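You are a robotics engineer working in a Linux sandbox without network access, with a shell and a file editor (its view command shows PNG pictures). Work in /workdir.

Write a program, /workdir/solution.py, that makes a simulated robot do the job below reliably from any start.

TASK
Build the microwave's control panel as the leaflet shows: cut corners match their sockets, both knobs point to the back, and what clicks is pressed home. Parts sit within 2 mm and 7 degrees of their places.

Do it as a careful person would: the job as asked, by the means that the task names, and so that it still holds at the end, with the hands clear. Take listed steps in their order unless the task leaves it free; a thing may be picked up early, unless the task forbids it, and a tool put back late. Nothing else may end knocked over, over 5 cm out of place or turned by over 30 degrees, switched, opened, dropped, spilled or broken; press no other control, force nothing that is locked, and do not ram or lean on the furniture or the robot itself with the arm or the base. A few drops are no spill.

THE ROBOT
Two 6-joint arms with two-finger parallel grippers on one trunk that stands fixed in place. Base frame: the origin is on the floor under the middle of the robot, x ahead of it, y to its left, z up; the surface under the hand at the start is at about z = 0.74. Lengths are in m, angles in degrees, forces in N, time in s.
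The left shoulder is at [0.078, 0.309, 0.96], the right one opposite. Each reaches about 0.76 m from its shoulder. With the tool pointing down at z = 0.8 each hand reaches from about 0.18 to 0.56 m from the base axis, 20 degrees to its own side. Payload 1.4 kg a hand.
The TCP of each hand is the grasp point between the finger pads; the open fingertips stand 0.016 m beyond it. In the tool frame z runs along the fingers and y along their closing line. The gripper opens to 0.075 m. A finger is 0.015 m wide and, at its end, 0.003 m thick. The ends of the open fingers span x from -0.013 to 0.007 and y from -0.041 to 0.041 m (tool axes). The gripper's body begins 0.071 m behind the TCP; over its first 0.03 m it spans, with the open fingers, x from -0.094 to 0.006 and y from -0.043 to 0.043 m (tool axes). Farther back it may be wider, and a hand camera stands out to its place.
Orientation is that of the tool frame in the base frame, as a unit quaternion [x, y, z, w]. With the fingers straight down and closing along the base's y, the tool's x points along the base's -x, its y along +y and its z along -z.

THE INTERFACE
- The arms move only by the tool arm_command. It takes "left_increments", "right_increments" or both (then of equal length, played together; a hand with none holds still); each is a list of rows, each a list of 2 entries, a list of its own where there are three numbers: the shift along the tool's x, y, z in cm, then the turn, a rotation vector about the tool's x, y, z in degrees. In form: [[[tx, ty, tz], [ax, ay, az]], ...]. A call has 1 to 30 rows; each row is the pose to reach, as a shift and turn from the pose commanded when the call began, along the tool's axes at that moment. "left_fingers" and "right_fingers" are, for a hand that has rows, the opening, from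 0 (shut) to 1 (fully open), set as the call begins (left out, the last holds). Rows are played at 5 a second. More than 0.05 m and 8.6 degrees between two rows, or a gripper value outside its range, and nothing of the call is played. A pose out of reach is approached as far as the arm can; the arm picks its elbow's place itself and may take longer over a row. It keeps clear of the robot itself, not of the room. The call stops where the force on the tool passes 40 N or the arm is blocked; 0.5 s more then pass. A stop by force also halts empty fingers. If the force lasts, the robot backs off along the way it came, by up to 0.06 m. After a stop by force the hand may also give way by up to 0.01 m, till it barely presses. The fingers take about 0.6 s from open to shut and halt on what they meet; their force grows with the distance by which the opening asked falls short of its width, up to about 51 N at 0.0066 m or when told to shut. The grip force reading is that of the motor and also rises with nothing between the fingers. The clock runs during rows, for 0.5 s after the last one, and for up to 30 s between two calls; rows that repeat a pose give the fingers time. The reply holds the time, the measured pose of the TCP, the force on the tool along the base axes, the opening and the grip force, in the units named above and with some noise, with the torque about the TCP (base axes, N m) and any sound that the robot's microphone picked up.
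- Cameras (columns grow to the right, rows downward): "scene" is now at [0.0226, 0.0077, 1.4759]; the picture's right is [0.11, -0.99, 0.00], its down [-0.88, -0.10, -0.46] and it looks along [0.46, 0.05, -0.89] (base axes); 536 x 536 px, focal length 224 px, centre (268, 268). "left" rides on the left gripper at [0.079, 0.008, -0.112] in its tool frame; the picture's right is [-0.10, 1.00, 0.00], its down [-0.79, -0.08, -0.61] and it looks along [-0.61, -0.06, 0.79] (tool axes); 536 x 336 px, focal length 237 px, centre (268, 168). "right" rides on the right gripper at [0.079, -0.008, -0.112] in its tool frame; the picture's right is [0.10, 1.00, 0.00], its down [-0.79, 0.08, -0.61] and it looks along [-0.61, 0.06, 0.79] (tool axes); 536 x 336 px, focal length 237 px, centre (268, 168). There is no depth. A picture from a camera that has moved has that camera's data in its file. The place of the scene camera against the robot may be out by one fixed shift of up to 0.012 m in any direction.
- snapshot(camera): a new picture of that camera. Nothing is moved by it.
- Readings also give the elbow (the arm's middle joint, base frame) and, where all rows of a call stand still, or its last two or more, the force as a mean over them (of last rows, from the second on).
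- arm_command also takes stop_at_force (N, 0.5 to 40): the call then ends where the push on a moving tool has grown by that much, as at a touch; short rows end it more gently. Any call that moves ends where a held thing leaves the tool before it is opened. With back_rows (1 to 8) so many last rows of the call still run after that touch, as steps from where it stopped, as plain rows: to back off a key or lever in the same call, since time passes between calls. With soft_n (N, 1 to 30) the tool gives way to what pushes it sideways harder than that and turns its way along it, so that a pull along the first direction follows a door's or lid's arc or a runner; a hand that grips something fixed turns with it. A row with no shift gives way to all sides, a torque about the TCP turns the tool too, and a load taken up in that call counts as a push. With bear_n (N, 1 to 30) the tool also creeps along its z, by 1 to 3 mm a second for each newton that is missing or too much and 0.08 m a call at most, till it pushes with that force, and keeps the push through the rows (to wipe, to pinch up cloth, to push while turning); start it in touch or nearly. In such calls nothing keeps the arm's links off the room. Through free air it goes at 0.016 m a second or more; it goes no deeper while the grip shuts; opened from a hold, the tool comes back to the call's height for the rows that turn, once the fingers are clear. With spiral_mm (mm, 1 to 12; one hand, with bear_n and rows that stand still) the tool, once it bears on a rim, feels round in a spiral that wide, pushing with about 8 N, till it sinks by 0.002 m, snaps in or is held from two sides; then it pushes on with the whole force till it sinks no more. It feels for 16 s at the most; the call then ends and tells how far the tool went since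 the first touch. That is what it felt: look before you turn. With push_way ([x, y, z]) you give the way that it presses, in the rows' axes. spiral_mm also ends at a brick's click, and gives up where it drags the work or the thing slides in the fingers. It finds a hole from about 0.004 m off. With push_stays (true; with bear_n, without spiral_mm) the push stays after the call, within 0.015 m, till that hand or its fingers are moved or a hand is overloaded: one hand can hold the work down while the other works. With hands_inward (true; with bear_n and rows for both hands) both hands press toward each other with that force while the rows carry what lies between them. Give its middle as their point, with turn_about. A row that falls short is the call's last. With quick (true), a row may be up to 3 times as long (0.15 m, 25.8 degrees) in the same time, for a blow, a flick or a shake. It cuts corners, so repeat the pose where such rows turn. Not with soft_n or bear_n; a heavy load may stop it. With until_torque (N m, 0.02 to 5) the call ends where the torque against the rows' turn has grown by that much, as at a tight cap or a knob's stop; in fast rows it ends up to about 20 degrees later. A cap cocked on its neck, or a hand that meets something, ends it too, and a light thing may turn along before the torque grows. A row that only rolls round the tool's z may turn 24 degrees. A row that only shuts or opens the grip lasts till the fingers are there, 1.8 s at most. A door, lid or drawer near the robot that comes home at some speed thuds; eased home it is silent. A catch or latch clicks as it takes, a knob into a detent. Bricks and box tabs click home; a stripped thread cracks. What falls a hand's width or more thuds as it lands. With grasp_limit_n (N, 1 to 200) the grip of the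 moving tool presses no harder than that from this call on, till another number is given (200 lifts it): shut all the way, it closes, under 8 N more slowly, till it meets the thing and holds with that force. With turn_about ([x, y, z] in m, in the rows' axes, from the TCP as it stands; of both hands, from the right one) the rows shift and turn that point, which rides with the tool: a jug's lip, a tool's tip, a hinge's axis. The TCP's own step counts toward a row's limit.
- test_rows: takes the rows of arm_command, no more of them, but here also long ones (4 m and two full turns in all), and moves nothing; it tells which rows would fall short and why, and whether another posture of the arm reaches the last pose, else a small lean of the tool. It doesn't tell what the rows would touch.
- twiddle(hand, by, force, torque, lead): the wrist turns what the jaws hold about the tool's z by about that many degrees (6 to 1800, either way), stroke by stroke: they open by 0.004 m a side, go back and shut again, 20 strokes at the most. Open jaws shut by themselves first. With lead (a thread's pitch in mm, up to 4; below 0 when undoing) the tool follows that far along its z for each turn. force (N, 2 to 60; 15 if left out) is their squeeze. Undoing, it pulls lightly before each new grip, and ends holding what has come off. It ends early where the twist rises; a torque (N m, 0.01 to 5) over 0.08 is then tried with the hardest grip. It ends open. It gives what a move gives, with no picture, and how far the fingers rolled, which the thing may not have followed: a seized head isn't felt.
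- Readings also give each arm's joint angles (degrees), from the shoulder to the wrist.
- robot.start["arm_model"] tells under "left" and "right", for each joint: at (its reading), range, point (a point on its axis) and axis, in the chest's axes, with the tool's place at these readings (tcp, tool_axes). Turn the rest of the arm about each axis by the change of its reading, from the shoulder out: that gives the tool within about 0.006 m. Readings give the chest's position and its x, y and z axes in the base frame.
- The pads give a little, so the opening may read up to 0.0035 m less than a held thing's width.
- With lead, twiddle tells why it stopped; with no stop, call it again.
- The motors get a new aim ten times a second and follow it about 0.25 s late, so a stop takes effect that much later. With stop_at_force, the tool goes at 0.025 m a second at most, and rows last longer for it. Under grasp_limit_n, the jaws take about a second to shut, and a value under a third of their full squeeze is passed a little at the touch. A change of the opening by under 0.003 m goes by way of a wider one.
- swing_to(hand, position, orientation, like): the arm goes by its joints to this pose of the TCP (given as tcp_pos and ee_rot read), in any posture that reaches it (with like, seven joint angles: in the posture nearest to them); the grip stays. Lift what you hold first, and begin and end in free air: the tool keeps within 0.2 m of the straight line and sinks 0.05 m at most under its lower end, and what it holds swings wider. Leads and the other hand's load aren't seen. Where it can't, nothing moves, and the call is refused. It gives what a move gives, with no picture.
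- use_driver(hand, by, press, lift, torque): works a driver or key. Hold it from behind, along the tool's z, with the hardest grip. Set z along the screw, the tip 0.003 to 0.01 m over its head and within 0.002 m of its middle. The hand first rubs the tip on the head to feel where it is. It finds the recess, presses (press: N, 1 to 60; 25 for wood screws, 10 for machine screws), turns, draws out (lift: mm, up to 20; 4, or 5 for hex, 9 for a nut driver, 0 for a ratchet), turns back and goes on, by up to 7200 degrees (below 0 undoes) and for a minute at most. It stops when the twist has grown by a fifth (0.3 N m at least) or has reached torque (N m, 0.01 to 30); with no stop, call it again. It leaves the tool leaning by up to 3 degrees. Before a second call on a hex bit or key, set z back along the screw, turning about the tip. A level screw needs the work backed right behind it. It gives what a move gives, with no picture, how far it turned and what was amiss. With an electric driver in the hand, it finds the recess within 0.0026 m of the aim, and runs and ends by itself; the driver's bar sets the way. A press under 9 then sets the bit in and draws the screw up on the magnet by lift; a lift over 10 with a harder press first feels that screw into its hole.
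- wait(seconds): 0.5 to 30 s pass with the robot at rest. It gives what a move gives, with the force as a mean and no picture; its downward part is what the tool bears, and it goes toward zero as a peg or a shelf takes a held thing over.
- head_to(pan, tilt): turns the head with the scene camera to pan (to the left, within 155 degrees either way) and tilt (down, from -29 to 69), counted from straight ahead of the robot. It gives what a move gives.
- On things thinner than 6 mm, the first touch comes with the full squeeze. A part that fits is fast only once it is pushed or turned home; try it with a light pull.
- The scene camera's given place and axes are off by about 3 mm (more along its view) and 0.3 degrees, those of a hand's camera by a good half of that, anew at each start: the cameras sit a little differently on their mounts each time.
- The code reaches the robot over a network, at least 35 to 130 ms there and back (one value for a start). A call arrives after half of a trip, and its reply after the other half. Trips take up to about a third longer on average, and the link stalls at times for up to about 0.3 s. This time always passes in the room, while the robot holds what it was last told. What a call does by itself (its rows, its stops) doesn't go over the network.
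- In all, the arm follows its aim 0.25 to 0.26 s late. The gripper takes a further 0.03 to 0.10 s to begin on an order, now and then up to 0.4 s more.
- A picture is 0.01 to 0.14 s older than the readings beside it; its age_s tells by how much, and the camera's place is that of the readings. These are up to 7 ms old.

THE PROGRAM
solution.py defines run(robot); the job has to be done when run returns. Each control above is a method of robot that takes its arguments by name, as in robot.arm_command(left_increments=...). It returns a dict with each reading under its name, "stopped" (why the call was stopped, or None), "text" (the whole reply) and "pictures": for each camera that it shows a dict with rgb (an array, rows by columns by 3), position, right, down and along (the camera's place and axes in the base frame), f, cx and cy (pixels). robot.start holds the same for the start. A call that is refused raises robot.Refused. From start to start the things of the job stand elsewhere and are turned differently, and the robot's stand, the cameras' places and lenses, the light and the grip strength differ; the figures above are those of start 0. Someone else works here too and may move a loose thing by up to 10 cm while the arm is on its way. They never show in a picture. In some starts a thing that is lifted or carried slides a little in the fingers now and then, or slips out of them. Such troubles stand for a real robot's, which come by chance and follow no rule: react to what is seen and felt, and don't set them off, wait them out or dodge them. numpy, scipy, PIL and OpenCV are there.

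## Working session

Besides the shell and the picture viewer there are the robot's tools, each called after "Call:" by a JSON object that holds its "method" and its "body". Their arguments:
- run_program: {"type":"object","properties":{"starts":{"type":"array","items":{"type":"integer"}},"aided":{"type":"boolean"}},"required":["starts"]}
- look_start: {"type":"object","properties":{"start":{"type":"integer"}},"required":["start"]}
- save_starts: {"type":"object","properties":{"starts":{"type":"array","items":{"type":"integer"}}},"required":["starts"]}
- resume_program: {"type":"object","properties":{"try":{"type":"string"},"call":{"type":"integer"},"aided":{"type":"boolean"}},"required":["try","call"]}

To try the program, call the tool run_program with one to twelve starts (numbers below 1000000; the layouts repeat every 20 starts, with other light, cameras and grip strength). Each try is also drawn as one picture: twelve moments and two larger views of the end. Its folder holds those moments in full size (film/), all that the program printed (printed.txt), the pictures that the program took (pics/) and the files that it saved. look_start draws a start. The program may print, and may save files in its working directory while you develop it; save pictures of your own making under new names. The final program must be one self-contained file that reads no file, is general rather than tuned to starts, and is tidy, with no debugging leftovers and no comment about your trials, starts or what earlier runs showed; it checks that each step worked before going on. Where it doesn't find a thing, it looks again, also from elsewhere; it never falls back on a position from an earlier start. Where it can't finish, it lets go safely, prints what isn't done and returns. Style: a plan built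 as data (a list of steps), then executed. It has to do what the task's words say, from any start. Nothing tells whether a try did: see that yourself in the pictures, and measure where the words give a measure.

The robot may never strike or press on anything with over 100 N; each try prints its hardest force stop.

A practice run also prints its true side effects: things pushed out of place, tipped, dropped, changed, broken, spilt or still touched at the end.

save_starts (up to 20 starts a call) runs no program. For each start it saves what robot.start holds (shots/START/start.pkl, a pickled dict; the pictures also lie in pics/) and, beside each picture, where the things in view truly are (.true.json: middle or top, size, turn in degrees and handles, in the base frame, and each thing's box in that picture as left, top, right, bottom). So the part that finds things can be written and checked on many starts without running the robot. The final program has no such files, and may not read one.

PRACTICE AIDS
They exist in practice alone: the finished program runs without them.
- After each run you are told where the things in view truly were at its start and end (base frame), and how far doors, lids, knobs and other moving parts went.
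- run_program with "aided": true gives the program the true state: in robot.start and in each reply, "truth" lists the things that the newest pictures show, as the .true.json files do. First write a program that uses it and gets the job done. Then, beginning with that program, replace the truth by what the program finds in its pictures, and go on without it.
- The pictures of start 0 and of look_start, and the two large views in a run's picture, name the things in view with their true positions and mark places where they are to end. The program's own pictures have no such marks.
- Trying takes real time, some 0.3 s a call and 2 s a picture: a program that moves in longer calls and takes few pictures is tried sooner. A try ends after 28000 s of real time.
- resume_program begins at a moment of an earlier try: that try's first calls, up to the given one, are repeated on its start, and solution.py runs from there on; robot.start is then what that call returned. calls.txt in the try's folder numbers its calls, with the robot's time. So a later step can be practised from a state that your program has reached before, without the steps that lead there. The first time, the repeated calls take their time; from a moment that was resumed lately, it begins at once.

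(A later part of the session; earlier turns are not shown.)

```bash
cd /workdir && cat src/d_kinematics.py src/f_arm.py
```

```text
# ---------------------------------------------------------------- kinematics

SHOULDER_OUT, UPPER_ARM, FOREARM, FOREARM_BEND, WRIST_LINK = 20.0, 264.0, 252.2, 13.76, 74.0
WRIST_TO_TCP = np.array([44.0, 0.0, 166.3])
JOINT_LOW = np.array([-140.0, -85.0, 27.0, -86.0, -86.0, -116.0])
JOINT_HIGH = np.array([140.0, 116.0, 172.0, 86.0, 86.0, 116.0])


def forward(q):
    """The tool pose, from the point where the arm's first axis passes the shoulder's height."""
    q = np.asarray(q, float)
    upper, fore, wrist = q[..., 1], q[..., 1] + q[..., 2] - FOREARM_BEND, q[..., 1:4].sum(-1)
    p = UPPER_ARM * turn(1, upper)[..., 2] + FOREARM * turn(1, fore)[..., 2] + WRIST_LINK * turn(1, wrist)[..., 2]
    R = turn(1, wrist) @ turn(0, q[..., 4]) @ turn(2, q[..., 5])
    return frame(yaw=q[..., 0]) @ frame(p + [SHOULDER_OUT, 0, 0] + R @ WRIST_TO_TCP, R)


def inverse(T):
    """The joint angles for tool poses; the elbow's is below its limit where the arm is too short."""
    centre = T[..., :3, 3] - T[..., :3, :3] @ WRIST_TO_TCP
    azimuth = np.degrees(np.arctan2(centre[..., 1], centre[..., 0]))
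    R = turn(2, -azimuth) @ T[..., :3, :3]
    wrist = np.arctan2(R[..., 0, 2], R[..., 2, 2]) % (2 * np.pi)
    out = np.hypot(centre[..., 0], centre[..., 1]) - SHOULDER_OUT - WRIST_LINK * np.sin(wrist)
    up = centre[..., 2] - WRIST_LINK * np.cos(wrist)
    cosine = (out ** 2 + up ** 2 - UPPER_ARM ** 2 - FOREARM ** 2) / (2 * UPPER_ARM * FOREARM)
    bend = np.arccos(np.clip(cosine, -1, 1))
    upper = np.arctan2(out, up) - np.arctan2(FOREARM * np.sin(bend), UPPER_ARM + FOREARM * np.cos(bend))
    elbow = bend + np.radians(FOREARM_BEND)
    side, roll = -np.arcsin(np.clip(R[..., 1, 2], -1, 1)), np.arctan2(R[..., 1, 0], R[..., 1, 1])
    return np.degrees(np.stack([np.radians(azimuth), upper, elbow, wrist - upper - elbow, side, roll], -1))


def jacobian(q):
    """Shift and turn of the tool along the base's axes for a degree of each joint."""
    T = forward(q)
    local = gap(T, forward(q + 0.01 * np.eye(6))) * 100
    return np.vstack([T[:3, :3] @ local[:, :3].T, T[:3, :3] @ local[:, 3:].T])


# ---------------------------------------------------------------- the arms

TABLE_HEIGHT = 740.0
FULL_OPENING = 75.0
STIFFNESS = np.array([80.0, 80, 80, 10, 10, 10])
FRICTION = np.array([0.27, 0.9, 0.65, 0.4, 0.35, 0.36])
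BACKLASH = np.array([0.13, 0.05, 0.0, 0.0, 0.08, 0.05])
JOINT_GRAIN = np.array([0.03, 0.06, 0.1, 0.12, 0.1, 0.25])
# An arm's errors: joint offsets, shift and tilt of its root, nudge of its camera, backlash.
ERROR_SIGMAS = np.r_[[3.0] * 6, 5, 5, 10, 0.2, 0.2, 0.3, 0.3, 0.8, 0.15, 0.15, 0.15, [0.05] * 6]


class Trouble(Exception):
    """Something went other than planned; the step is taken up again from what can be seen."""


class Arm:
    """Moves one soft arm to world poses, allowing for its calibration errors and for the friction in its joints."""

    def __init__(self, robot, side, sounds):
        self.robot, self.side, self.sounds = robot, side, sounds
        start = robot.start
        first, second = 1000 * (start['chest position'] + np.array(start['arm_model'][side]['point'][:2]) @ start['chest axes'])
        self.root = frame([first[0], first[1], second[2]])
        self.outward = np.sign(first[1])
        self.errors = np.zeros(len(ERROR_SIGMAS))
        self.friction, self.sag, self.way, self.load = FRICTION.copy(), np.zeros(6), np.zeros(6), np.zeros(6)
        self.sightings, self.held, self.in_hand, self.hand_doubt = [], None, None, None
        self.read(start)
        self.aim = self.q.copy()
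        picture = start['pictures'][side]
        axes = Rotation.from_matrix(np.c_[picture['right'], picture['down'], picture['along']]).as_matrix()
        self.given_mount = inv(self.root @ forward(self.q)) @ frame(1000 * np.array(picture['position']), axes)

    def read(self, reply):
        tool = frame(1000 * np.array(reply[f'{self.side}_tcp_pos']), Rotation.from_quat(reply[f'{self.side}_ee_rot']).as_matrix())
        self.q = inverse(inv(self.root) @ tool)
        self.opening = 1000 * reply[f'{self.side}_opening']
        self.reply = reply

    def footing(self, errors):
        tilt = np.concatenate([errors[..., 6:11], np.zeros_like(errors[..., :1])], -1)
        return raised(self.root, -TABLE_HEIGHT) @ nudge(tilt)

    @staticmethod
    def true_joints(q, aim, errors):
        return q + errors[..., :6] - (BACKLASH + errors[..., 17:]) * np.tanh((aim - q) / 0.15)

    def camera_for(self, q, aim, errors):
        return self.footing(errors) @ forward(self.true_joints(q, aim, errors)) @ self.given_mount @ nudge(errors[..., 11:17])

    @property
    def joints(self):
        return self.true_joints(self.q, self.aim, self.errors)

    @property
    def mount(self):
        return self.given_mount @ nudge(self.errors[11:17])

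    @property
    def pose(self):
        return self.pose_at(self.joints)

    def pose_at(self, joints):
        return self.footing(self.errors) @ forward(joints)

    def joints_at(self, T):
        return inverse(inv(self.footing(self.errors)) @ T)

    def leeway(self, T):
        """How far the joints stay from their limits at these poses."""
        joints = self.joints_at(T)
        read = joints - self.errors[:6]
        return np.minimum(np.minimum(read, joints) - JOINT_LOW, JOINT_HIGH - read).min(-1)

    def play(self, aims, opening=None, **options):
        """Sends joint aims as rows and notes what is heard meanwhile."""
        if opening is not None:
            options[f'{self.side}_fingers'] = float(np.clip(opening / FULL_OPENING, 0, 1))
        for rows in np.array_split(np.asarray(aims), -(-len(aims) // 30)):
            reply = self.robot.arm_command(**{f'{self.side}_increments': as_rows(gap(forward(self.aim), forward(rows)))}, **options)
            self.read(reply)
            self.aim = rows[-1]
            self.sounds += re.findall('snap|pop', ' '.join(re.findall('heard:.*', reply['text'])))
            trace_call(self, reply)  #D
            if reply['stopped'] or 'out of reach' in reply['text']:
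                self.aim, self.way, self.load = self.q.copy(), np.zeros(6), np.zeros(6)
                raise Trouble(f"the {self.side} arm was stopped: {reply['stopped'] or 'out of reach'}")

    def aims_along(self, path):
        """The aims for true joint angles: each joint is aimed past its goal by what friction holds back. Also tells which joints move."""
        before = self.joints
        aims, aim, turned_at = [], self.aim - self.load, before
        for joints in path:
            moving = np.abs(joints - turned_at) > JOINT_GRAIN
            self.way = np.where(moving, np.sign(joints - turned_at), self.way)
            turned_at = np.where(moving, joints, turned_at)
            aim = np.where(turned_at != before, joints - self.errors[:6] + self.sag + self.way * self.friction, aim)
            aims.append(aim)
        return np.array(aims), turned_at != before

    def follow(self, path, opening=None, pace=1.0, learn=True):
        """Goes along true joint angles, easing in and out, and learns from where the joints come to rest."""
        path = np.vstack([self.joints, path])
        poses = forward(path)
        steps = gap(poses[:-1], poses[1:])
        effort = np.max([np.linalg.norm(steps[:, :3], axis=1) / 36, np.linalg.norm(steps[:, 3:], axis=1) / 5.5,
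                         np.abs(np.diff(path, axis=0)).max(1) / 9], axis=0) / pace
        marks = np.r_[0, np.cumsum(effort + 1e-9)]
        count = 1
        while (strides := np.minimum(1, np.minimum(0.4 * np.arange(1, count + 1), 0.06 * 2.5 ** np.arange(count)[::-1]))).sum() < marks[-1]:
            count += 1
        aims, moved = self.aims_along(between(path, marks, np.cumsum(strides) / strides.sum() * marks[-1]))
        before = (self.q, self.aim, self.sag, self.friction, path[0])  #D
        self.load = np.zeros(6)
        self.play(aims, opening)
        trace_move(self, before, aims, path, moved, learn)  #D
        if learn:
            miss = np.where(moved, path[-1] - self.joints, 0).clip(-0.6, 0.6)
            self.friction = (self.friction + 0.06 * self.way * miss).clip(0.4 * FRICTION, 2 * FRICTION)
            self.sag = (self.sag + 0.3 * miss).clip(-3, 3)

    def work(self, strokes, at):
        """Goes through strokes of (rows, tool pose, force), pushing with that world force at the tool's point `at`.

        The joints are springs, so aiming them off by the torque that the force needs gives the force without tilting the hand.
        """
        keys = [np.r_[self.joints, self.load]]
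        for _, T, force in strokes:
            joints = self.joints_at(T)
            J = jacobian(joints)
            torque = J[:3].T @ force + np.radians(J[3:].T @ np.cross(T[:3, :3] @ at, force))
            keys.append(np.r_[joints, np.degrees(np.degrees(torque) / 1000 / STIFFNESS)])
        marks = np.cumsum([0] + [rows for rows, _, _ in strokes])
        path, loads = np.hsplit(between(np.array(keys), marks, np.arange(1, marks[-1] + 1)), 2)
        aims, self.load = self.aims_along(path)[0] + loads, loads[-1]
        self.play(aims)

    def glide(self, T, opening=None, pace=0.6, learn=True):
        """Goes straight to a pose."""
        if self.leeway(T) < -4:
            raise Trouble(f'the {self.side} arm does not reach there')
        way = gap(self.pose, T)
        count = int(np.linalg.norm(way) / 10) + 1
        path = self.joints_at(self.pose @ nudge(np.outer(np.arange(1, count + 1) / count, way)))
        self.follow(path, opening, pace, learn)

    def settle(self, T, sideways, upward):
        for _ in range(5):
            miss = self.pose[:3, 3] - T[:3, 3]
            note('  settle', miss)  #D
            if np.hypot(*miss[:2]) < sideways and abs(miss[2]) < upward:
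                break
            self.glide(T, pace=0.2)

    def grip(self, opening, **options):
        self.play([self.aim] * 4, opening, **options)

    def allows(self, path):
        """Whether the robot would go along these joint angles without meeting itself."""
        steps = gap(forward(self.aim), forward(path - self.errors[:6]))
        try:
            text = self.robot.test_rows(**{f'{self.side}_increments': as_rows(steps)})['text']
        except self.robot.Refused:
            return False
        DBG['calls'] += 1  #D
        if 'short' in text: note('  test', text)  #D
        return 'short' not in text


def between(points, marks, times):
    return np.stack([np.interp(times, marks, column) for column in points.T], -1)


def as_rows(steps):
    return [[(step[:3] / 10).tolist(), step[3:].tolist()] for step in steps]


def calibrate(arms, board, board_sigmas, rounds):
    """Fits both arms' errors and the board's place to the sightings of the board. Returns the place and the covariance."""
    count = len(ERROR_SIGMAS)
    x = np.concatenate([arm.errors for arm in arms] + [np.zeros(3)])
    prior = knowledge(*ERROR_SIGMAS, *ERROR_SIGMAS, *board_sigmas)
    for _ in range(rounds):
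        normal, slope = prior.copy(), -prior @ x
        for i, arm in enumerate(arms):
            if not arm.sightings:
                continue
            q, aim, camera, whitener = (np.array(column) for column in zip(*arm.sightings))
            columns = np.r_[i * count + np.arange(count), 2 * count + np.arange(3)]
            trials = (x[columns] + np.vstack([np.zeros(len(columns)), 1e-3 * np.eye(len(columns))]))[:, None]
            place = board @ frame(trials[..., -3:] * [1, 1, 0], yaw=trials[..., -1])
            miss = (whitener @ gap(place @ camera, arm.camera_for(q, aim, trials[..., :count]))[..., None])[..., 0]
            size = np.linalg.norm(miss[0], axis=1, keepdims=True)
            miss /= np.sqrt(1 + (size / max(4, 2 * np.median(size))) ** 2)
            J = (miss[1:] - miss[0]).reshape(len(columns), -1) / 1e-3
            normal[np.ix_(columns, columns)] += J @ J.T
            slope[columns] -= J @ miss[0].ravel()
        x = x + np.linalg.solve(normal, slope)
    for i, arm in enumerate(arms):
        arm.errors = x[i * count:(i + 1) * count]
    return board @ frame([x[-3], x[-2], 0], yaw=x[-1]), np.linalg.inv(normal)
```

```bash
cd /workdir && cat src/e_fitting.py src/g_seeing.py
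```

```text
# ---------------------------------------------------------------- fitting shapes to pictures


def sample(image, uv):
    uv = uv.astype('f4')
    return cv2.remap(image, uv[..., 0], uv[..., 1], cv2.INTER_LINEAR, borderMode=cv2.BORDER_REPLICATE)


def tone(rgb):
    """Brightness, warmth and greenness, all as logarithms."""
    r, g, b = np.moveaxis(np.log(rgb + 8.0), -1, 0)
    return np.stack([(r + g + b) / 3, r - b, g - (r + b) / 2], -1).astype('f4')


def knowledge(*sigmas):
    return np.diag(np.array(sigmas, float) ** -2)


class View:
    """A picture with the world pose of its camera and the shapes (in the camera's frame) that always block it."""

    def __init__(self, picture, pose, blockers=()):
        self.rgb = np.asarray(picture['rgb'])[:, :, :3].astype('f4')
        self.focus, self.centre = picture['f'], np.array([picture['cx'], picture['cy']]) - 0.5
        self.size = np.array(self.rgb.shape[1::-1])
        self.tone = tone(self.rgb)
        self.pose, self.blockers = pose, list(blockers)

    def project(self, P):
        return P[..., :2] / np.maximum(P[..., 2:], 1.0) * self.focus + self.centre

    def pixel(self, X):
        return self.project(apply(inv(self.pose), X))

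    def rays(self, uv):
        return np.concatenate([(uv - self.centre) / self.focus, np.ones_like(uv[..., :1])], -1)

    def ground(self, uv, height):
        """Where the rays through these pixels come down to that height."""
        rays = self.rays(np.asarray(uv, float)) @ self.pose[:3, :3].T
        return self.pose[:3, 3] + rays * (height - self.pose[2, 3]) / np.minimum(rays[..., 2:], -1e-3)

    def inside(self, uv, margin=3):
        return ((uv > margin) & (uv < self.size - 1 - margin)).all(-1)

    def cover(self, shapes, margin=0):
        """The pixels of shapes that are posed in the camera's frame."""
        mask = np.zeros(self.rgb.shape[:2], 'u1')
        for shape, T in shapes:
            for low, high, _ in shape.solids:
                P = apply(T, np.vstack([low, high]))
                if P[:, 2].max() > 10:
                    uv = self.project(np.c_[P[:, :2], np.maximum(P[:, 2], 10)])
                    cv2.fillConvexPoly(mask, cv2.convexHull(np.round(uv * 8).astype('i4')), 1, shift=3)
        return cv2.dilate(mask, np.ones((2 * margin + 1,) * 2, 'u1')) > 0


class Edges:
    """The edge points that a view shows of a shape at T before the camera, and how they move with a nudge of T."""

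    def __init__(self, view, shape, T, blockers=(), margin=3):
        eye = inv(T)[:3, 3] - shape.points
        a, b = (eye * shape.face_a).sum(1) > 0, (eye * shape.face_b).sum(1) > 0
        P = apply(T, shape.points)
        uv = view.project(P)
        normal = unit(view.project(P + shape.tangents @ T[:3, :3].T) - uv)[:, ::-1] * [1, -1]
        index = np.flatnonzero(np.where(shape.rounded, a != b, a | b) & (P[:, 2] > 20) & view.inside(uv, margin))
        index = index[shape.cast(T, view.rays(uv[index]))[0] > P[index, 2] - 0.4]
        for other, pose in blockers:
            near = view.project(apply(pose, other.corners))
            suspect = index[((uv[index] > near.min(0) - 3) & (uv[index] < near.max(0) + 3)).all(1)]
            for side in (-2, 2) if len(suspect) else ():
                depth = other.cast(pose, view.rays(uv[suspect] + side * normal[suspect]))[0]
                index = np.setdiff1d(index, suspect[depth < P[suspect, 2] - 1])
        faces = np.array([shape.cast(T, view.rays(uv[index] + side * normal[index]))[1] for side in (-0.8, 0.8)])
        paints = np.where(faces < 0, 0, shape.paints[faces])
        creased = (paints[0] > 0) & ((shape.normals[faces[0]] * shape.normals[faces[1]]).sum(1) < 0.8)
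        keep = (paints[0] != paints[1]) | creased
        self.index, self.paints = index[keep], paints[:, keep]
        self.P, self.uv, self.normal = P[self.index], uv[self.index], normal[self.index]
        self.painted = self.paints[0] != self.paints[1]
        slope = np.c_[self.normal, -(self.normal * self.P[:, :2]).sum(1) / self.P[:, 2]] * view.focus / self.P[:, 2:] @ T[:3, :3]
        self.J = np.c_[slope, np.radians(np.cross(shape.points[self.index], slope))]

    def steps(self, view, reach, by_paint):
        """For each point, the four strongest colour steps across the edge: their distances in pixels and their weights."""
        along = np.arange(-reach - 1, reach + 1.01, 0.5)
        line = self.uv[:, None] + along[:, None] * self.normal[:, None]
        sideways = (self.normal[:, ::-1] * [1, -1])[:, None]
        profile = sum(sample(view.rgb, line + k * sideways) for k in (-1, 0, 1)) / 3
        change = profile[:, 3:] + profile[:, 2:-1] - profile[:, 1:-2] - profile[:, :-3]
        if by_paint:
            strength = np.maximum((change * unit(RGB[self.paints[1]] - RGB[self.paints[0]])[:, None]).sum(2), 0)
        else:
            strength = np.linalg.norm(change, axis=2)
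        before, peak, after = strength[:, :-2], strength[:, 1:-1], strength[:, 2:]
        at = along[2:-3] + 0.25 + 0.25 * (before - after) / np.minimum(before + after - 2 * peak, -1e-6)
        peak = np.where((peak > before) & (peak >= after), peak, 0)
        best = np.argsort(-peak, 1)[:, :4]
        weight = np.minimum(np.take_along_axis(peak, best, 1) / 40, 1) ** 2 * np.where(self.painted, 1, 0.5)[:, None]
        return np.take_along_axis(at, best, 1).clip(-reach - 1, reach + 1), weight


@dataclass
class Fit:
    pose: np.ndarray
    information: np.ndarray
    support: float
    count: int


def fit_edges(view, shape, T, prior, blockers=(), reaches=(4, 2.5), expected=None, by_paint=False, bias=np.zeros((6, 6))):
    """Moves the shape, posed at T before the camera, onto the picture's edges, held to the expected pose by the prior."""
    expected = T if expected is None else expected
    for reach in reaches:
        edges = Edges(view, shape, T, view.blockers + list(blockers))
        if len(edges.uv) < 8:
            return Fit(T, np.zeros((6, 6)), 0.0, 0)
        at, weight = edges.steps(view, reach, by_paint)
        pull, move = prior @ gap(T, expected), np.zeros(6)
        for sigma in np.geomspace(reach / 2, 0.7, 6):
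            share = weight * np.exp(-0.5 * ((at - (edges.J @ move)[:, None]) / sigma) ** 2)
            share /= share.sum(1, keepdims=True) + 0.15
            information = edges.J.T @ (edges.J * share.sum(1, keepdims=True)) / (2 * sigma ** 2)
            soften = np.linalg.inv(np.eye(6) + information @ bias)
            information = soften @ information
            move = np.linalg.solve(information + prior, soften @ edges.J.T @ (share * at).sum(1) / (2 * sigma ** 2) + pull)
        T = T @ nudge(move)
    counted = edges.painted if edges.painted.any() else slice(None)
    return Fit(T, information, share.sum(1)[counted].mean(), len(edges.uv))


def search_edges(view, shape, T, spread, rng, blockers=()):
    """A cross-entropy search for the pose, within that covariance of T, at which the paints change where they should."""
    edges = Edges(view, shape, T, view.blockers + list(blockers))
    chosen = rng.permutation(np.flatnonzero(edges.painted))[:300]
    if len(chosen) < 20:
        return T
    scale = np.array([0.6, 1.2, 1.2], 'f4')
    points, normal = shape.points[edges.index[chosen]], edges.normal[chosen]
    way = unit((tone(RGB)[edges.paints[1, chosen]] - tone(RGB)[edges.paints[0, chosen]]) * scale) * scale
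    mean, prior = np.zeros(6), np.linalg.inv(spread)
    for blur in (5, 4, 3, 2.5, 2, 1.5, 1, 1):
        soft = cv2.GaussianBlur(view.tone, (0, 0), blur * 0.7)
        moves = rng.multivariate_normal(mean, spread, 800)
        uv = view.project(apply(T @ nudge(moves), points))
        step = ((sample(soft, uv + blur * normal) - sample(soft, uv - blur * normal)) * way).sum(2)
        best = moves[np.argsort(0.004 * (moves @ prior * moves).sum(1) - np.tanh(step / 0.35).mean(1))[:40]]
        mean, spread = best.mean(0), np.cov(best.T) * 1.4 + 1e-6 * np.eye(6)
    return T @ nudge(mean)


# ---------------------------------------------------------------- finding things in pictures

WORK_AREA = np.array([[175.0, -640.0], [815.0, 640.0]])


class Colours:
    """Sorts the pixels that show the free table, or something on it, by how they differ from the table around them.

    A white sheet that runs out over the table's back edge is the leaflet, and is left out.
    """

    def __init__(self, view, hidden):
        self.view = view
        grid = np.stack(np.meshgrid(*(np.arange(n, dtype='f4') for n in view.size)), -1)
        ground = view.ground(grid, 15.0)[..., :2]
        self.open = ((ground > WORK_AREA[0]) & (ground < WORK_AREA[1])).all(-1) & ~view.cover(view.blockers + hidden, 3)
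        soft = cv2.GaussianBlur(view.tone, (0, 0), 0.7)
        bluish = self.open & (soft[..., 1] < np.percentile(soft[self.open][:, 1] if self.open.any() else 0, 30) + 0.1)
        usual = np.median(soft[bluish], 0) if bluish.any() else tone(RGB[0])
        plain = (self.open & (np.abs(soft - usual) < [0.6, 0.12, 0.06]).all(-1)).astype('f4')[..., None]
        table = ((cv2.blur(soft * plain, (61, 61)) + 0.03 * usual) / (cv2.blur(plain, (61, 61))[..., None] + 0.03))
        light, warm, green = np.moveaxis(soft - table, -1, 0)
        neutral = (warm < 0.4) & (np.abs(green) < 0.3)
        classes = dict(red=green < -0.25, green=green > 0.42, warm=(warm > 0.62) & (green > -0.25), blue=warm < -0.25,
                       zinc=(warm > 0.36) & (warm < 0.68) & (np.abs(green) < 0.2), white=neutral & (warm > 0.1) & (light > 0.03),
                       dark=neutral & (light < -0.1) & ((warm > 0.11) | (light < -0.75)))
        for contour in cv2.findContours((classes['white'] & self.open).astype('u1'), cv2.RETR_EXTERNAL, cv2.CHAIN_APPROX_NONE)[0]:
            if (ground[contour[:, 0, 1], contour[:, 0, 0], 0] > WORK_AREA[1, 0] - 12).sum() > 40:
                self.open = cv2.drawContours(self.open.astype('u1'), [contour], 0, 0, cv2.FILLED) > 0
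        self.classes = {name: mask & self.open for name, mask in classes.items()}
        self.filled = self.open & (np.any(list(classes.values()), 0) | (warm > 0.12))

    def blobs(self, colour):
        """The pixels of each patch of that colour, with its holes filled."""
        mask = cv2.morphologyEx(self.classes[colour].astype('u1'), cv2.MORPH_OPEN, np.ones((2, 2), 'u1'), anchor=(0, 0))
        mask = cv2.morphologyEx(mask, cv2.MORPH_CLOSE, np.ones((3, 3), 'u1'))
        for contour in cv2.findContours(mask, cv2.RETR_EXTERNAL, cv2.CHAIN_APPROX_SIMPLE)[0]:
            if cv2.contourArea(contour) > 14:
                patch = cv2.drawContours(np.zeros_like(mask), [contour], 0, 1, cv2.FILLED)
                yield np.argwhere(patch)[:, ::-1].astype(float)

    def agreement(self, kind, pose, blob=None):
        """The share of the part's outline that is in the open, and how well that share is filled by the blob alone."""
        outline = self.view.cover([(kind.shape, inv(self.view.pose) @ pose)])
        uv = self.view.pixel(apply(pose, kind.shape.corners))
        seen = outline & self.open
        shown = seen.sum() / max(1, outline.sum()) * self.view.inside(uv, 0).mean()
        if not seen.any():
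            return 0.0, 0.0
        inner = cv2.erode(seen.astype('u1'), np.ones((3, 3), 'u1')) > 0
        match = self.filled[inner if inner.any() else seen].mean()
        if blob is not None:
            match *= outline[blob[:, 1].astype(int), blob[:, 0].astype(int)].mean()
        return shown, match


def best_placings(colours, kind, poses, shifts):
    """For each pose, its shift along the table at which the picture changes colour most as the part's edges would make it."""
    view, found = colours.view, []
    scale = np.array([0.7, 1.2, 1.2], 'f4')
    blur = max(0.8, 1.0 * view.focus / np.linalg.norm(poses[0][:3, 3] - view.pose[:3, 3]))
    soft = cv2.GaussianBlur(np.dstack([view.tone, colours.open.astype('f4')]), (0, 0), blur * 0.7)
    for pose in poses:
        edges = Edges(view, kind.shape, inv(view.pose) @ pose, margin=-400)
        chosen = np.flatnonzero(edges.painted)
        chosen = chosen[::len(chosen) // 130 + 1]
        if len(chosen) < 8:
            continue
        paints, normal = edges.paints[:, chosen], edges.normal[chosen]
        way = unit((tone(RGB)[paints[1]] - tone(RGB)[paints[0]]) * scale) * scale
        uv = view.project(edges.P[chosen] + (shifts @ view.pose[:3, :3])[:, None])
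        after, before = sample(soft, uv + blur * normal), sample(soft, uv - blur * normal)
        step = np.tanh(((after - before)[..., :3] * way).sum(2) / 0.25)
        score = np.where(view.inside(uv) & (np.minimum(after, before)[..., 3] > 0.9), step - 0.15, 0).mean(1)
        found.append((score.max(), frame(shifts[score.argmax()]) @ pose))
    return [pose for _, pose in sorted(found, key=lambda entry: -entry[0])]


def refit(view, kind, pose, blockers=(), reaches=(3, 2)):
    """Fits a part that stands level, near that pose and at its height."""
    fit = fit_edges(view, kind.shape, inv(view.pose) @ pose, knowledge(4, 4, 0.4, 0.2, 0.2, 8), blockers, reaches)
    fit.pose = view.pose @ fit.pose
    return fit


def by_pointer(view, kind, pose):
    """A knob's pose, turned to where a dark line crosses its top."""
    turned = pose @ frame(yaw=np.arange(0, 360, 2.0))
    line = [(0, share * kind.size[0], kind.size[2]) for share in np.linspace(0.2, 0.42, 6)]
    light = sample(view.tone, view.pixel(apply(turned, line)))[..., 0]
    return turned[np.median(np.minimum(np.roll(light, 10, 0), np.roll(light, -10, 0)) - light, 1).argmax()]


def recognise(view, kind, pose, blockers=()):
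    """Fits a part near a known pose by its edges alone, as glare can wash out its colour, and tries which way round it lies."""
    edges = Edges(view, kind.shape, inv(view.pose) @ pose, view.blockers + list(blockers))
    if len(edges.uv) < 12:
        return Fit(pose, None, 0.0, 0)
    shifts = lattice(np.arange(-12, 12.1, 1.0), np.arange(-12, 12.1, 1.0), [0])
    uv = view.project(edges.P + (shifts @ view.pose[:3, :3])[:, None])
    soft = cv2.GaussianBlur(view.tone, (0, 0), 0.8)
    score = np.tanh(np.linalg.norm(sample(soft, uv + 1.2 * edges.normal) - sample(soft, uv - 1.2 * edges.normal), axis=2) / 0.25).mean(1)
    starts = [pose, *frame(shifts[score.argmax()]) @ pose @ frame(yaw=np.array([0, -7, 7] if kind is not FASCIA else [0]))]
    best = max((refit(view, kind, start, blockers, (4, 3, 2)) for start in starts), key=lambda fit: fit.support)
    if kind in (SMALL_KNOB, LARGE_KNOB):
        return refit(view, kind, by_pointer(view, kind, best.pose), blockers)
    others = [refit(view, kind, best.pose @ frame(yaw=yaw), blockers) for yaw in range(90, int(kind.period), 90)]
    note('  recognise', kind.name, gap(pose, best.pose), best.support, [o.support for o in others])  #D
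    return max([best, *others], key=lambda fit: fit.support + 0.02 * (fit is best))


def match(colours, kind, blob, height=0.0):
    """The best reading of a blob as a part of that kind standing at that height, or None."""
    view = colours.view
    waist = height + 0.6 * min(kind.size[2], 22)
    points = view.ground(blob, waist)
    middle = np.r_[points[:, :2].mean(0), height]
    outline = np.argwhere(view.cover([(kind.shape, inv(view.pose) @ frame(middle))]))[:, ::-1]
    if not len(outline) or not (0.05 if kind is FASCIA else 0.22) < len(blob) / len(outline) < (4 if kind in (FASCIA, FUSE) else 2.3):
        return None
    middle[:2] += (middle[:2] - view.ground(outline, waist)[:, :2].mean(0)).clip(-6, 6)
    sight = middle - view.pose[:3, 3]
    axis = np.degrees(np.arctan2(sight[1], sight[0]))
    along, across, yaws = np.arange(-16, 11, 2.0), np.arange(-7.5, 8, 1.5), np.arange(0, kind.period, 360 if kind.round else 12)
    if kind is FASCIA:
        values, vectors = np.linalg.eigh(np.cov(points[:, :2].T))
        if values[1] < 15 ** 2:
            return None
        axis = np.degrees(np.arctan2(*vectors[::-1, 1]))
        (x, y), sides, angle = cv2.minAreaRect(points[:, :2].astype('f4'))
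        axis = angle + 90 * round(wrap(axis - angle, 180) / 90)
        spare = max(15, 175 - max(sides) / 2)
        middle, along, across = np.array([x, y, height]), np.arange(-spare, spare, 3), np.arange(-15, 16, 2.5)
        yaws = np.add.outer([0, 180], [-3, -1.5, 0, 1.5, 3]).ravel() + axis
    shifts = apply(frame(yaw=axis), [(x, y, 0) for x in along for y in across])
    best = None
    for pose in best_placings(colours, kind, frame(middle, yaw=yaws), shifts)[:3]:
        fit = refit(view, kind, pose)
        if kind in (SMALL_KNOB, LARGE_KNOB):
            fit = refit(view, kind, by_pointer(view, kind, fit.pose))
        shown, agreement = colours.agreement(kind, fit.pose, blob)
        score = fit.support * agreement * min(1, shown / (0.45 if kind is FASCIA else 0.8))
        if best is None or score > best.score:
            best = Thing(kind, fit.pose, score, np.linalg.norm(fit.pose[:3, 3] - view.pose[:3, 3]))
    return best


class Bench:
    """What is known of the table: the arms' calibration, the board's place and the parts."""

    def __init__(self, robot):
        self.robot, self.sounds = robot, []
        self.arms = [Arm(robot, side, self.sounds) for side in ('left', 'right')]
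        self.board, self.board_sigmas, self.covariance = None, (30, 30, 5), None
        self.things, self.missed = [], {}
        self.rng = np.random.default_rng(0)

    def loose(self):
        return [thing for thing in self.things if not thing.fitted and all(arm.held is not thing for arm in self.arms)]

    def forget(self, thing, near):
        """Strikes a thing off the list, noting where to look for it."""
        self.things.remove(thing)
        self.missed[thing.kind] = near

    def place_of(self, thing):
        return next((arm.pose @ arm.in_hand for arm in self.arms if arm.held is thing), thing.pose)

    def in_the_way(self, view, things):
        return [(thing.kind.shape, inv(view.pose) @ self.place_of(thing)) for thing in things]

    def look(self, arm, anchor=True, learn=True):
        """A picture from that arm's camera, posed by the board where it shows and else by the arm's readings."""
        picture = self.robot.snapshot(camera=arm.side)
        trace_truth(picture)  #D
        hand = inv(arm.mount)
        view = View(picture['pictures'][arm.side], arm.pose @ arm.mount, [(fingers(arm.opening), hand), (palm(arm.opening), hand)])
        if self.board is None:
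            self.board = self.spot_board(view)
        view.anchored = anchor and self.board is not None and self.anchor(arm, view, learn)
        view.to_arm = arm.pose @ arm.mount @ inv(view.pose)
        if not any(other.sightings for other in self.arms):
            self.board = None
        trace_view(self, arm, view)  #D
        return view

    def find_mount(self, arm):
        """Corrects the camera's given place on the hand by where it sees the fingers."""
        picture = self.robot.snapshot(camera=arm.side)['pictures'][arm.side]
        DBG['calls'] += 1  #D
        hand, shape = inv(arm.given_mount), fingers(arm.opening, 1.5)
        view = View(picture, arm.pose @ arm.given_mount, [(palm(arm.opening), hand)])
        prior = carry_over(hand).T @ knowledge(1.5, 1.5, 3, 0.2, 0.2, 0.2) @ carry_over(hand)
        near = search_edges(view, shape, hand, np.linalg.inv(prior), self.rng)
        fit = fit_edges(view, shape, near, prior, reaches=(5, 3, 2.5), expected=hand, by_paint=True)
        note('mount', arm.side, gap(arm.given_mount, inv(fit.pose)), fit.support)  #D
        if fit.support > 0.55:
            arm.given_mount = inv(fit.pose)
        return fit.support > 0.55

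    @staticmethod
    def spot_board(view):
        """A first guess at the board's place, from a green patch of its size."""
        green = cv2.morphologyEx((view.tone[..., 2] > 0.3).astype('u1'), cv2.MORPH_CLOSE, np.ones((7, 7), 'u1'))
        for contour in sorted(cv2.findContours(green, cv2.RETR_EXTERNAL, cv2.CHAIN_APPROX_NONE)[0], key=cv2.contourArea)[:-4:-1]:
            (x, y), sides, angle = cv2.minAreaRect(view.ground(contour[:, 0], BOARD_TOP)[:, :2].astype('f4'))
            if 260 < max(sides) < 400 and 35 < min(sides) < 110:
                return frame([x, y, BOARD_TOP], yaw=wrap(angle + 90 * (sides[1] > sides[0]) + 90, 180) - 90)
        return None

    def doubt(self, arm):
        """The covariance of a nudge of the arm's camera, as its calibration has it."""
        first = len(ERROR_SIGMAS) * self.arms.index(arm)
        own = slice(first, first + len(ERROR_SIGMAS))
        spread = np.diag(ERROR_SIGMAS ** 2) if self.covariance is None else self.covariance[own, own]
        J = gap(arm.pose @ arm.mount, arm.camera_for(arm.q, arm.aim, arm.errors + 1e-3 * np.eye(len(ERROR_SIGMAS)))) / 1e-3
        return 2 * J.T @ spread @ J + np.diag([1, 1, 1, 0.25, 0.25, 0.25]) ** 2

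    def anchor(self, arm, view, learn):
        T = inv(view.pose) @ self.board
        blockers = self.in_the_way(view, [thing for thing in self.things if apart(self.place_of(thing), self.board) < 260])
        edges = Edges(view, BOARD, T, view.blockers + blockers)
        if len(edges.uv) < 100 or np.median(edges.P[:, 2]) > 400:
            return False
        across = carry_over(inv(T))
        spread = across @ self.doubt(arm) @ across.T
        if not any(other.sightings for other in self.arms):
            spread = np.diag([12, 12, 15, 4, 4, 3]) ** 2
        elif not arm.sightings:
            spread += np.diag([15, 15, 0, 0, 0, 3]) ** 2
        vague = np.median((edges.J @ spread * edges.J).sum(1)) > 2.5 ** 2
        for attempt in range(5 if vague else 2):
            near = search_edges(view, BOARD, T, spread * (1 if vague else 4), self.rng, blockers) if vague or attempt else T
            fit = fit_edges(view, BOARD, near, np.linalg.inv(spread), blockers, (4, 3, 2.5) if vague else (4, 2.5), T, True)
            if fit.support > (0.55 if vague or attempt else 0.45):
                break
        else:
            note('no anchor', arm.side, fit.support, fit.count)  #D
            return False
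        note('anchor', arm.side, len(arm.sightings), attempt, fit.support, fit.count, gap(arm.pose, self.board @ inv(fit.pose) @ inv(arm.mount)))  #D
        if learn and (not arm.sightings or np.abs(arm.q - arm.sightings[-1][0]).max() > 6):
            across = carry_over(fit.pose)
            spread = across @ np.linalg.inv(fit.information + 1e-3 * np.eye(6)) @ across.T + np.diag([0.3, 0.3, 0.3, 0.1, 0.1, 0.1]) ** 2
            arm.sightings.append((arm.q, arm.aim, inv(fit.pose), np.linalg.inv(np.linalg.cholesky(spread))))
            del arm.sightings[12:-30]
            self.board, self.covariance = calibrate(self.arms, self.board, self.board_sigmas, 4 if len(arm.sightings) < 6 else 1)
        view.pose = self.board @ inv(fit.pose)
        return True

    def colours(self, view):
        busy = [thing for thing in self.things if thing not in self.loose()]
        T = inv(view.pose) @ self.board
        return Colours(view, [(BOARD, T), (BOLT_TABS, T)] + self.in_the_way(view, busy))

    def survey(self, view):
        """Brings the list of loose things up to date."""
        colours = self.colours(view)
        eye = view.pose[:3, 3]
        for thing in self.loose():
            if np.linalg.norm(thing.pose[:3, 3] - eye) < 1.3 * max(thing.distance, 300):
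                shown, filled = colours.agreement(thing.kind, thing.pose)
                if shown > (0.3 if thing.kind is FASCIA else 0.7) and filled < (0.6 if thing.kind is FASCIA else 0.2):
                    note('gone', thing.kind.name, thing.pose[:2, 3])  #D
                    self.forget(thing, thing.pose)
        known, found = self.loose(), []
        for colour in colours.classes:
            for blob in colours.blobs(colour):
                spot = frame(view.ground(blob.mean(0), 10.0))
                distance = np.linalg.norm(spot[:3, 3] - eye)
                there = [thing for thing in known if covers(thing, spot, 8)]
                if distance > 560 or any(thing.score > 0.5 and thing.distance < 1.35 * distance for thing in there):
                    continue
                readings = [match(colours, kind, blob) for kind in KINDS if kind.colour == colour]
                best = max(filter(None, readings), key=lambda thing: thing.score, default=None)
                if best is not None and best.score > 0.42:
                    note('  saw', best.kind.name, best.pose[:2, 3], yaw_of(best.pose), best.distance, [r.score for r in readings if r])  #D
                    found.append(best)
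        found.sort(key=lambda thing: -thing.score * thing.kind.size[:2].prod() ** 0.2)
        kept = []
        for thing in found:
            if not any(clash(thing, other) for other in kept) and self.enter(thing):
                kept.append(thing)
                if thing.kind is BLOCK:
                    kept += self.find_fuse(view, thing)
        return colours

    def enter(self, new):
        """Takes a sighting into the list, unless a better one stands in its place."""
        rivals = [thing for thing in self.loose() if clash(thing, new)]
        if any(worth(thing) > worth(new) for thing in rivals):
            return False
        self.things = [thing for thing in self.things if thing not in rivals] + [new]
        return True

    def find_fuse(self, view, block):
        fit = refit(view, FUSE, level(block.pose, block.pose[2, 3] + GROOVE))
        note('  fuse', fit.support, gap(block.pose, fit.pose))  #D
        self.things = [thing for thing in self.things if thing.fitted or thing.kind is not FUSE or apart(thing.pose, block.pose) > 30
                       or thing not in self.loose()]
        if fit.support < 0.45 or any(thing.kind is FUSE and thing not in self.loose() for thing in self.things):
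            return []
        self.things.append(Thing(FUSE, fit.pose, block.score, block.distance))
        return self.things[-1:]


def worth(thing):
    return thing.score * thing.kind.size[:2].prod() ** 0.15 / max(thing.distance, 200) ** 0.7


def covers(thing, spot, margin):
    return (np.abs((inv(thing.pose) @ spot)[:2, 3]) < thing.kind.size[:2] / 2 + margin).all()


def clash(a, b):
    if {a.kind, b.kind} == {FUSE, BLOCK} and abs(a.pose[2, 3] - b.pose[2, 3]) > GROOVE / 2:
        return False
    return covers(a, b.pose, b.kind.size[:2].min() / 2 - 3) and covers(b, a.pose, a.kind.size[:2].max() / 2)\
        or covers(b, a.pose, a.kind.size[:2].min() / 2 - 3) and covers(a, b.pose, b.kind.size[:2].max() / 2)
```

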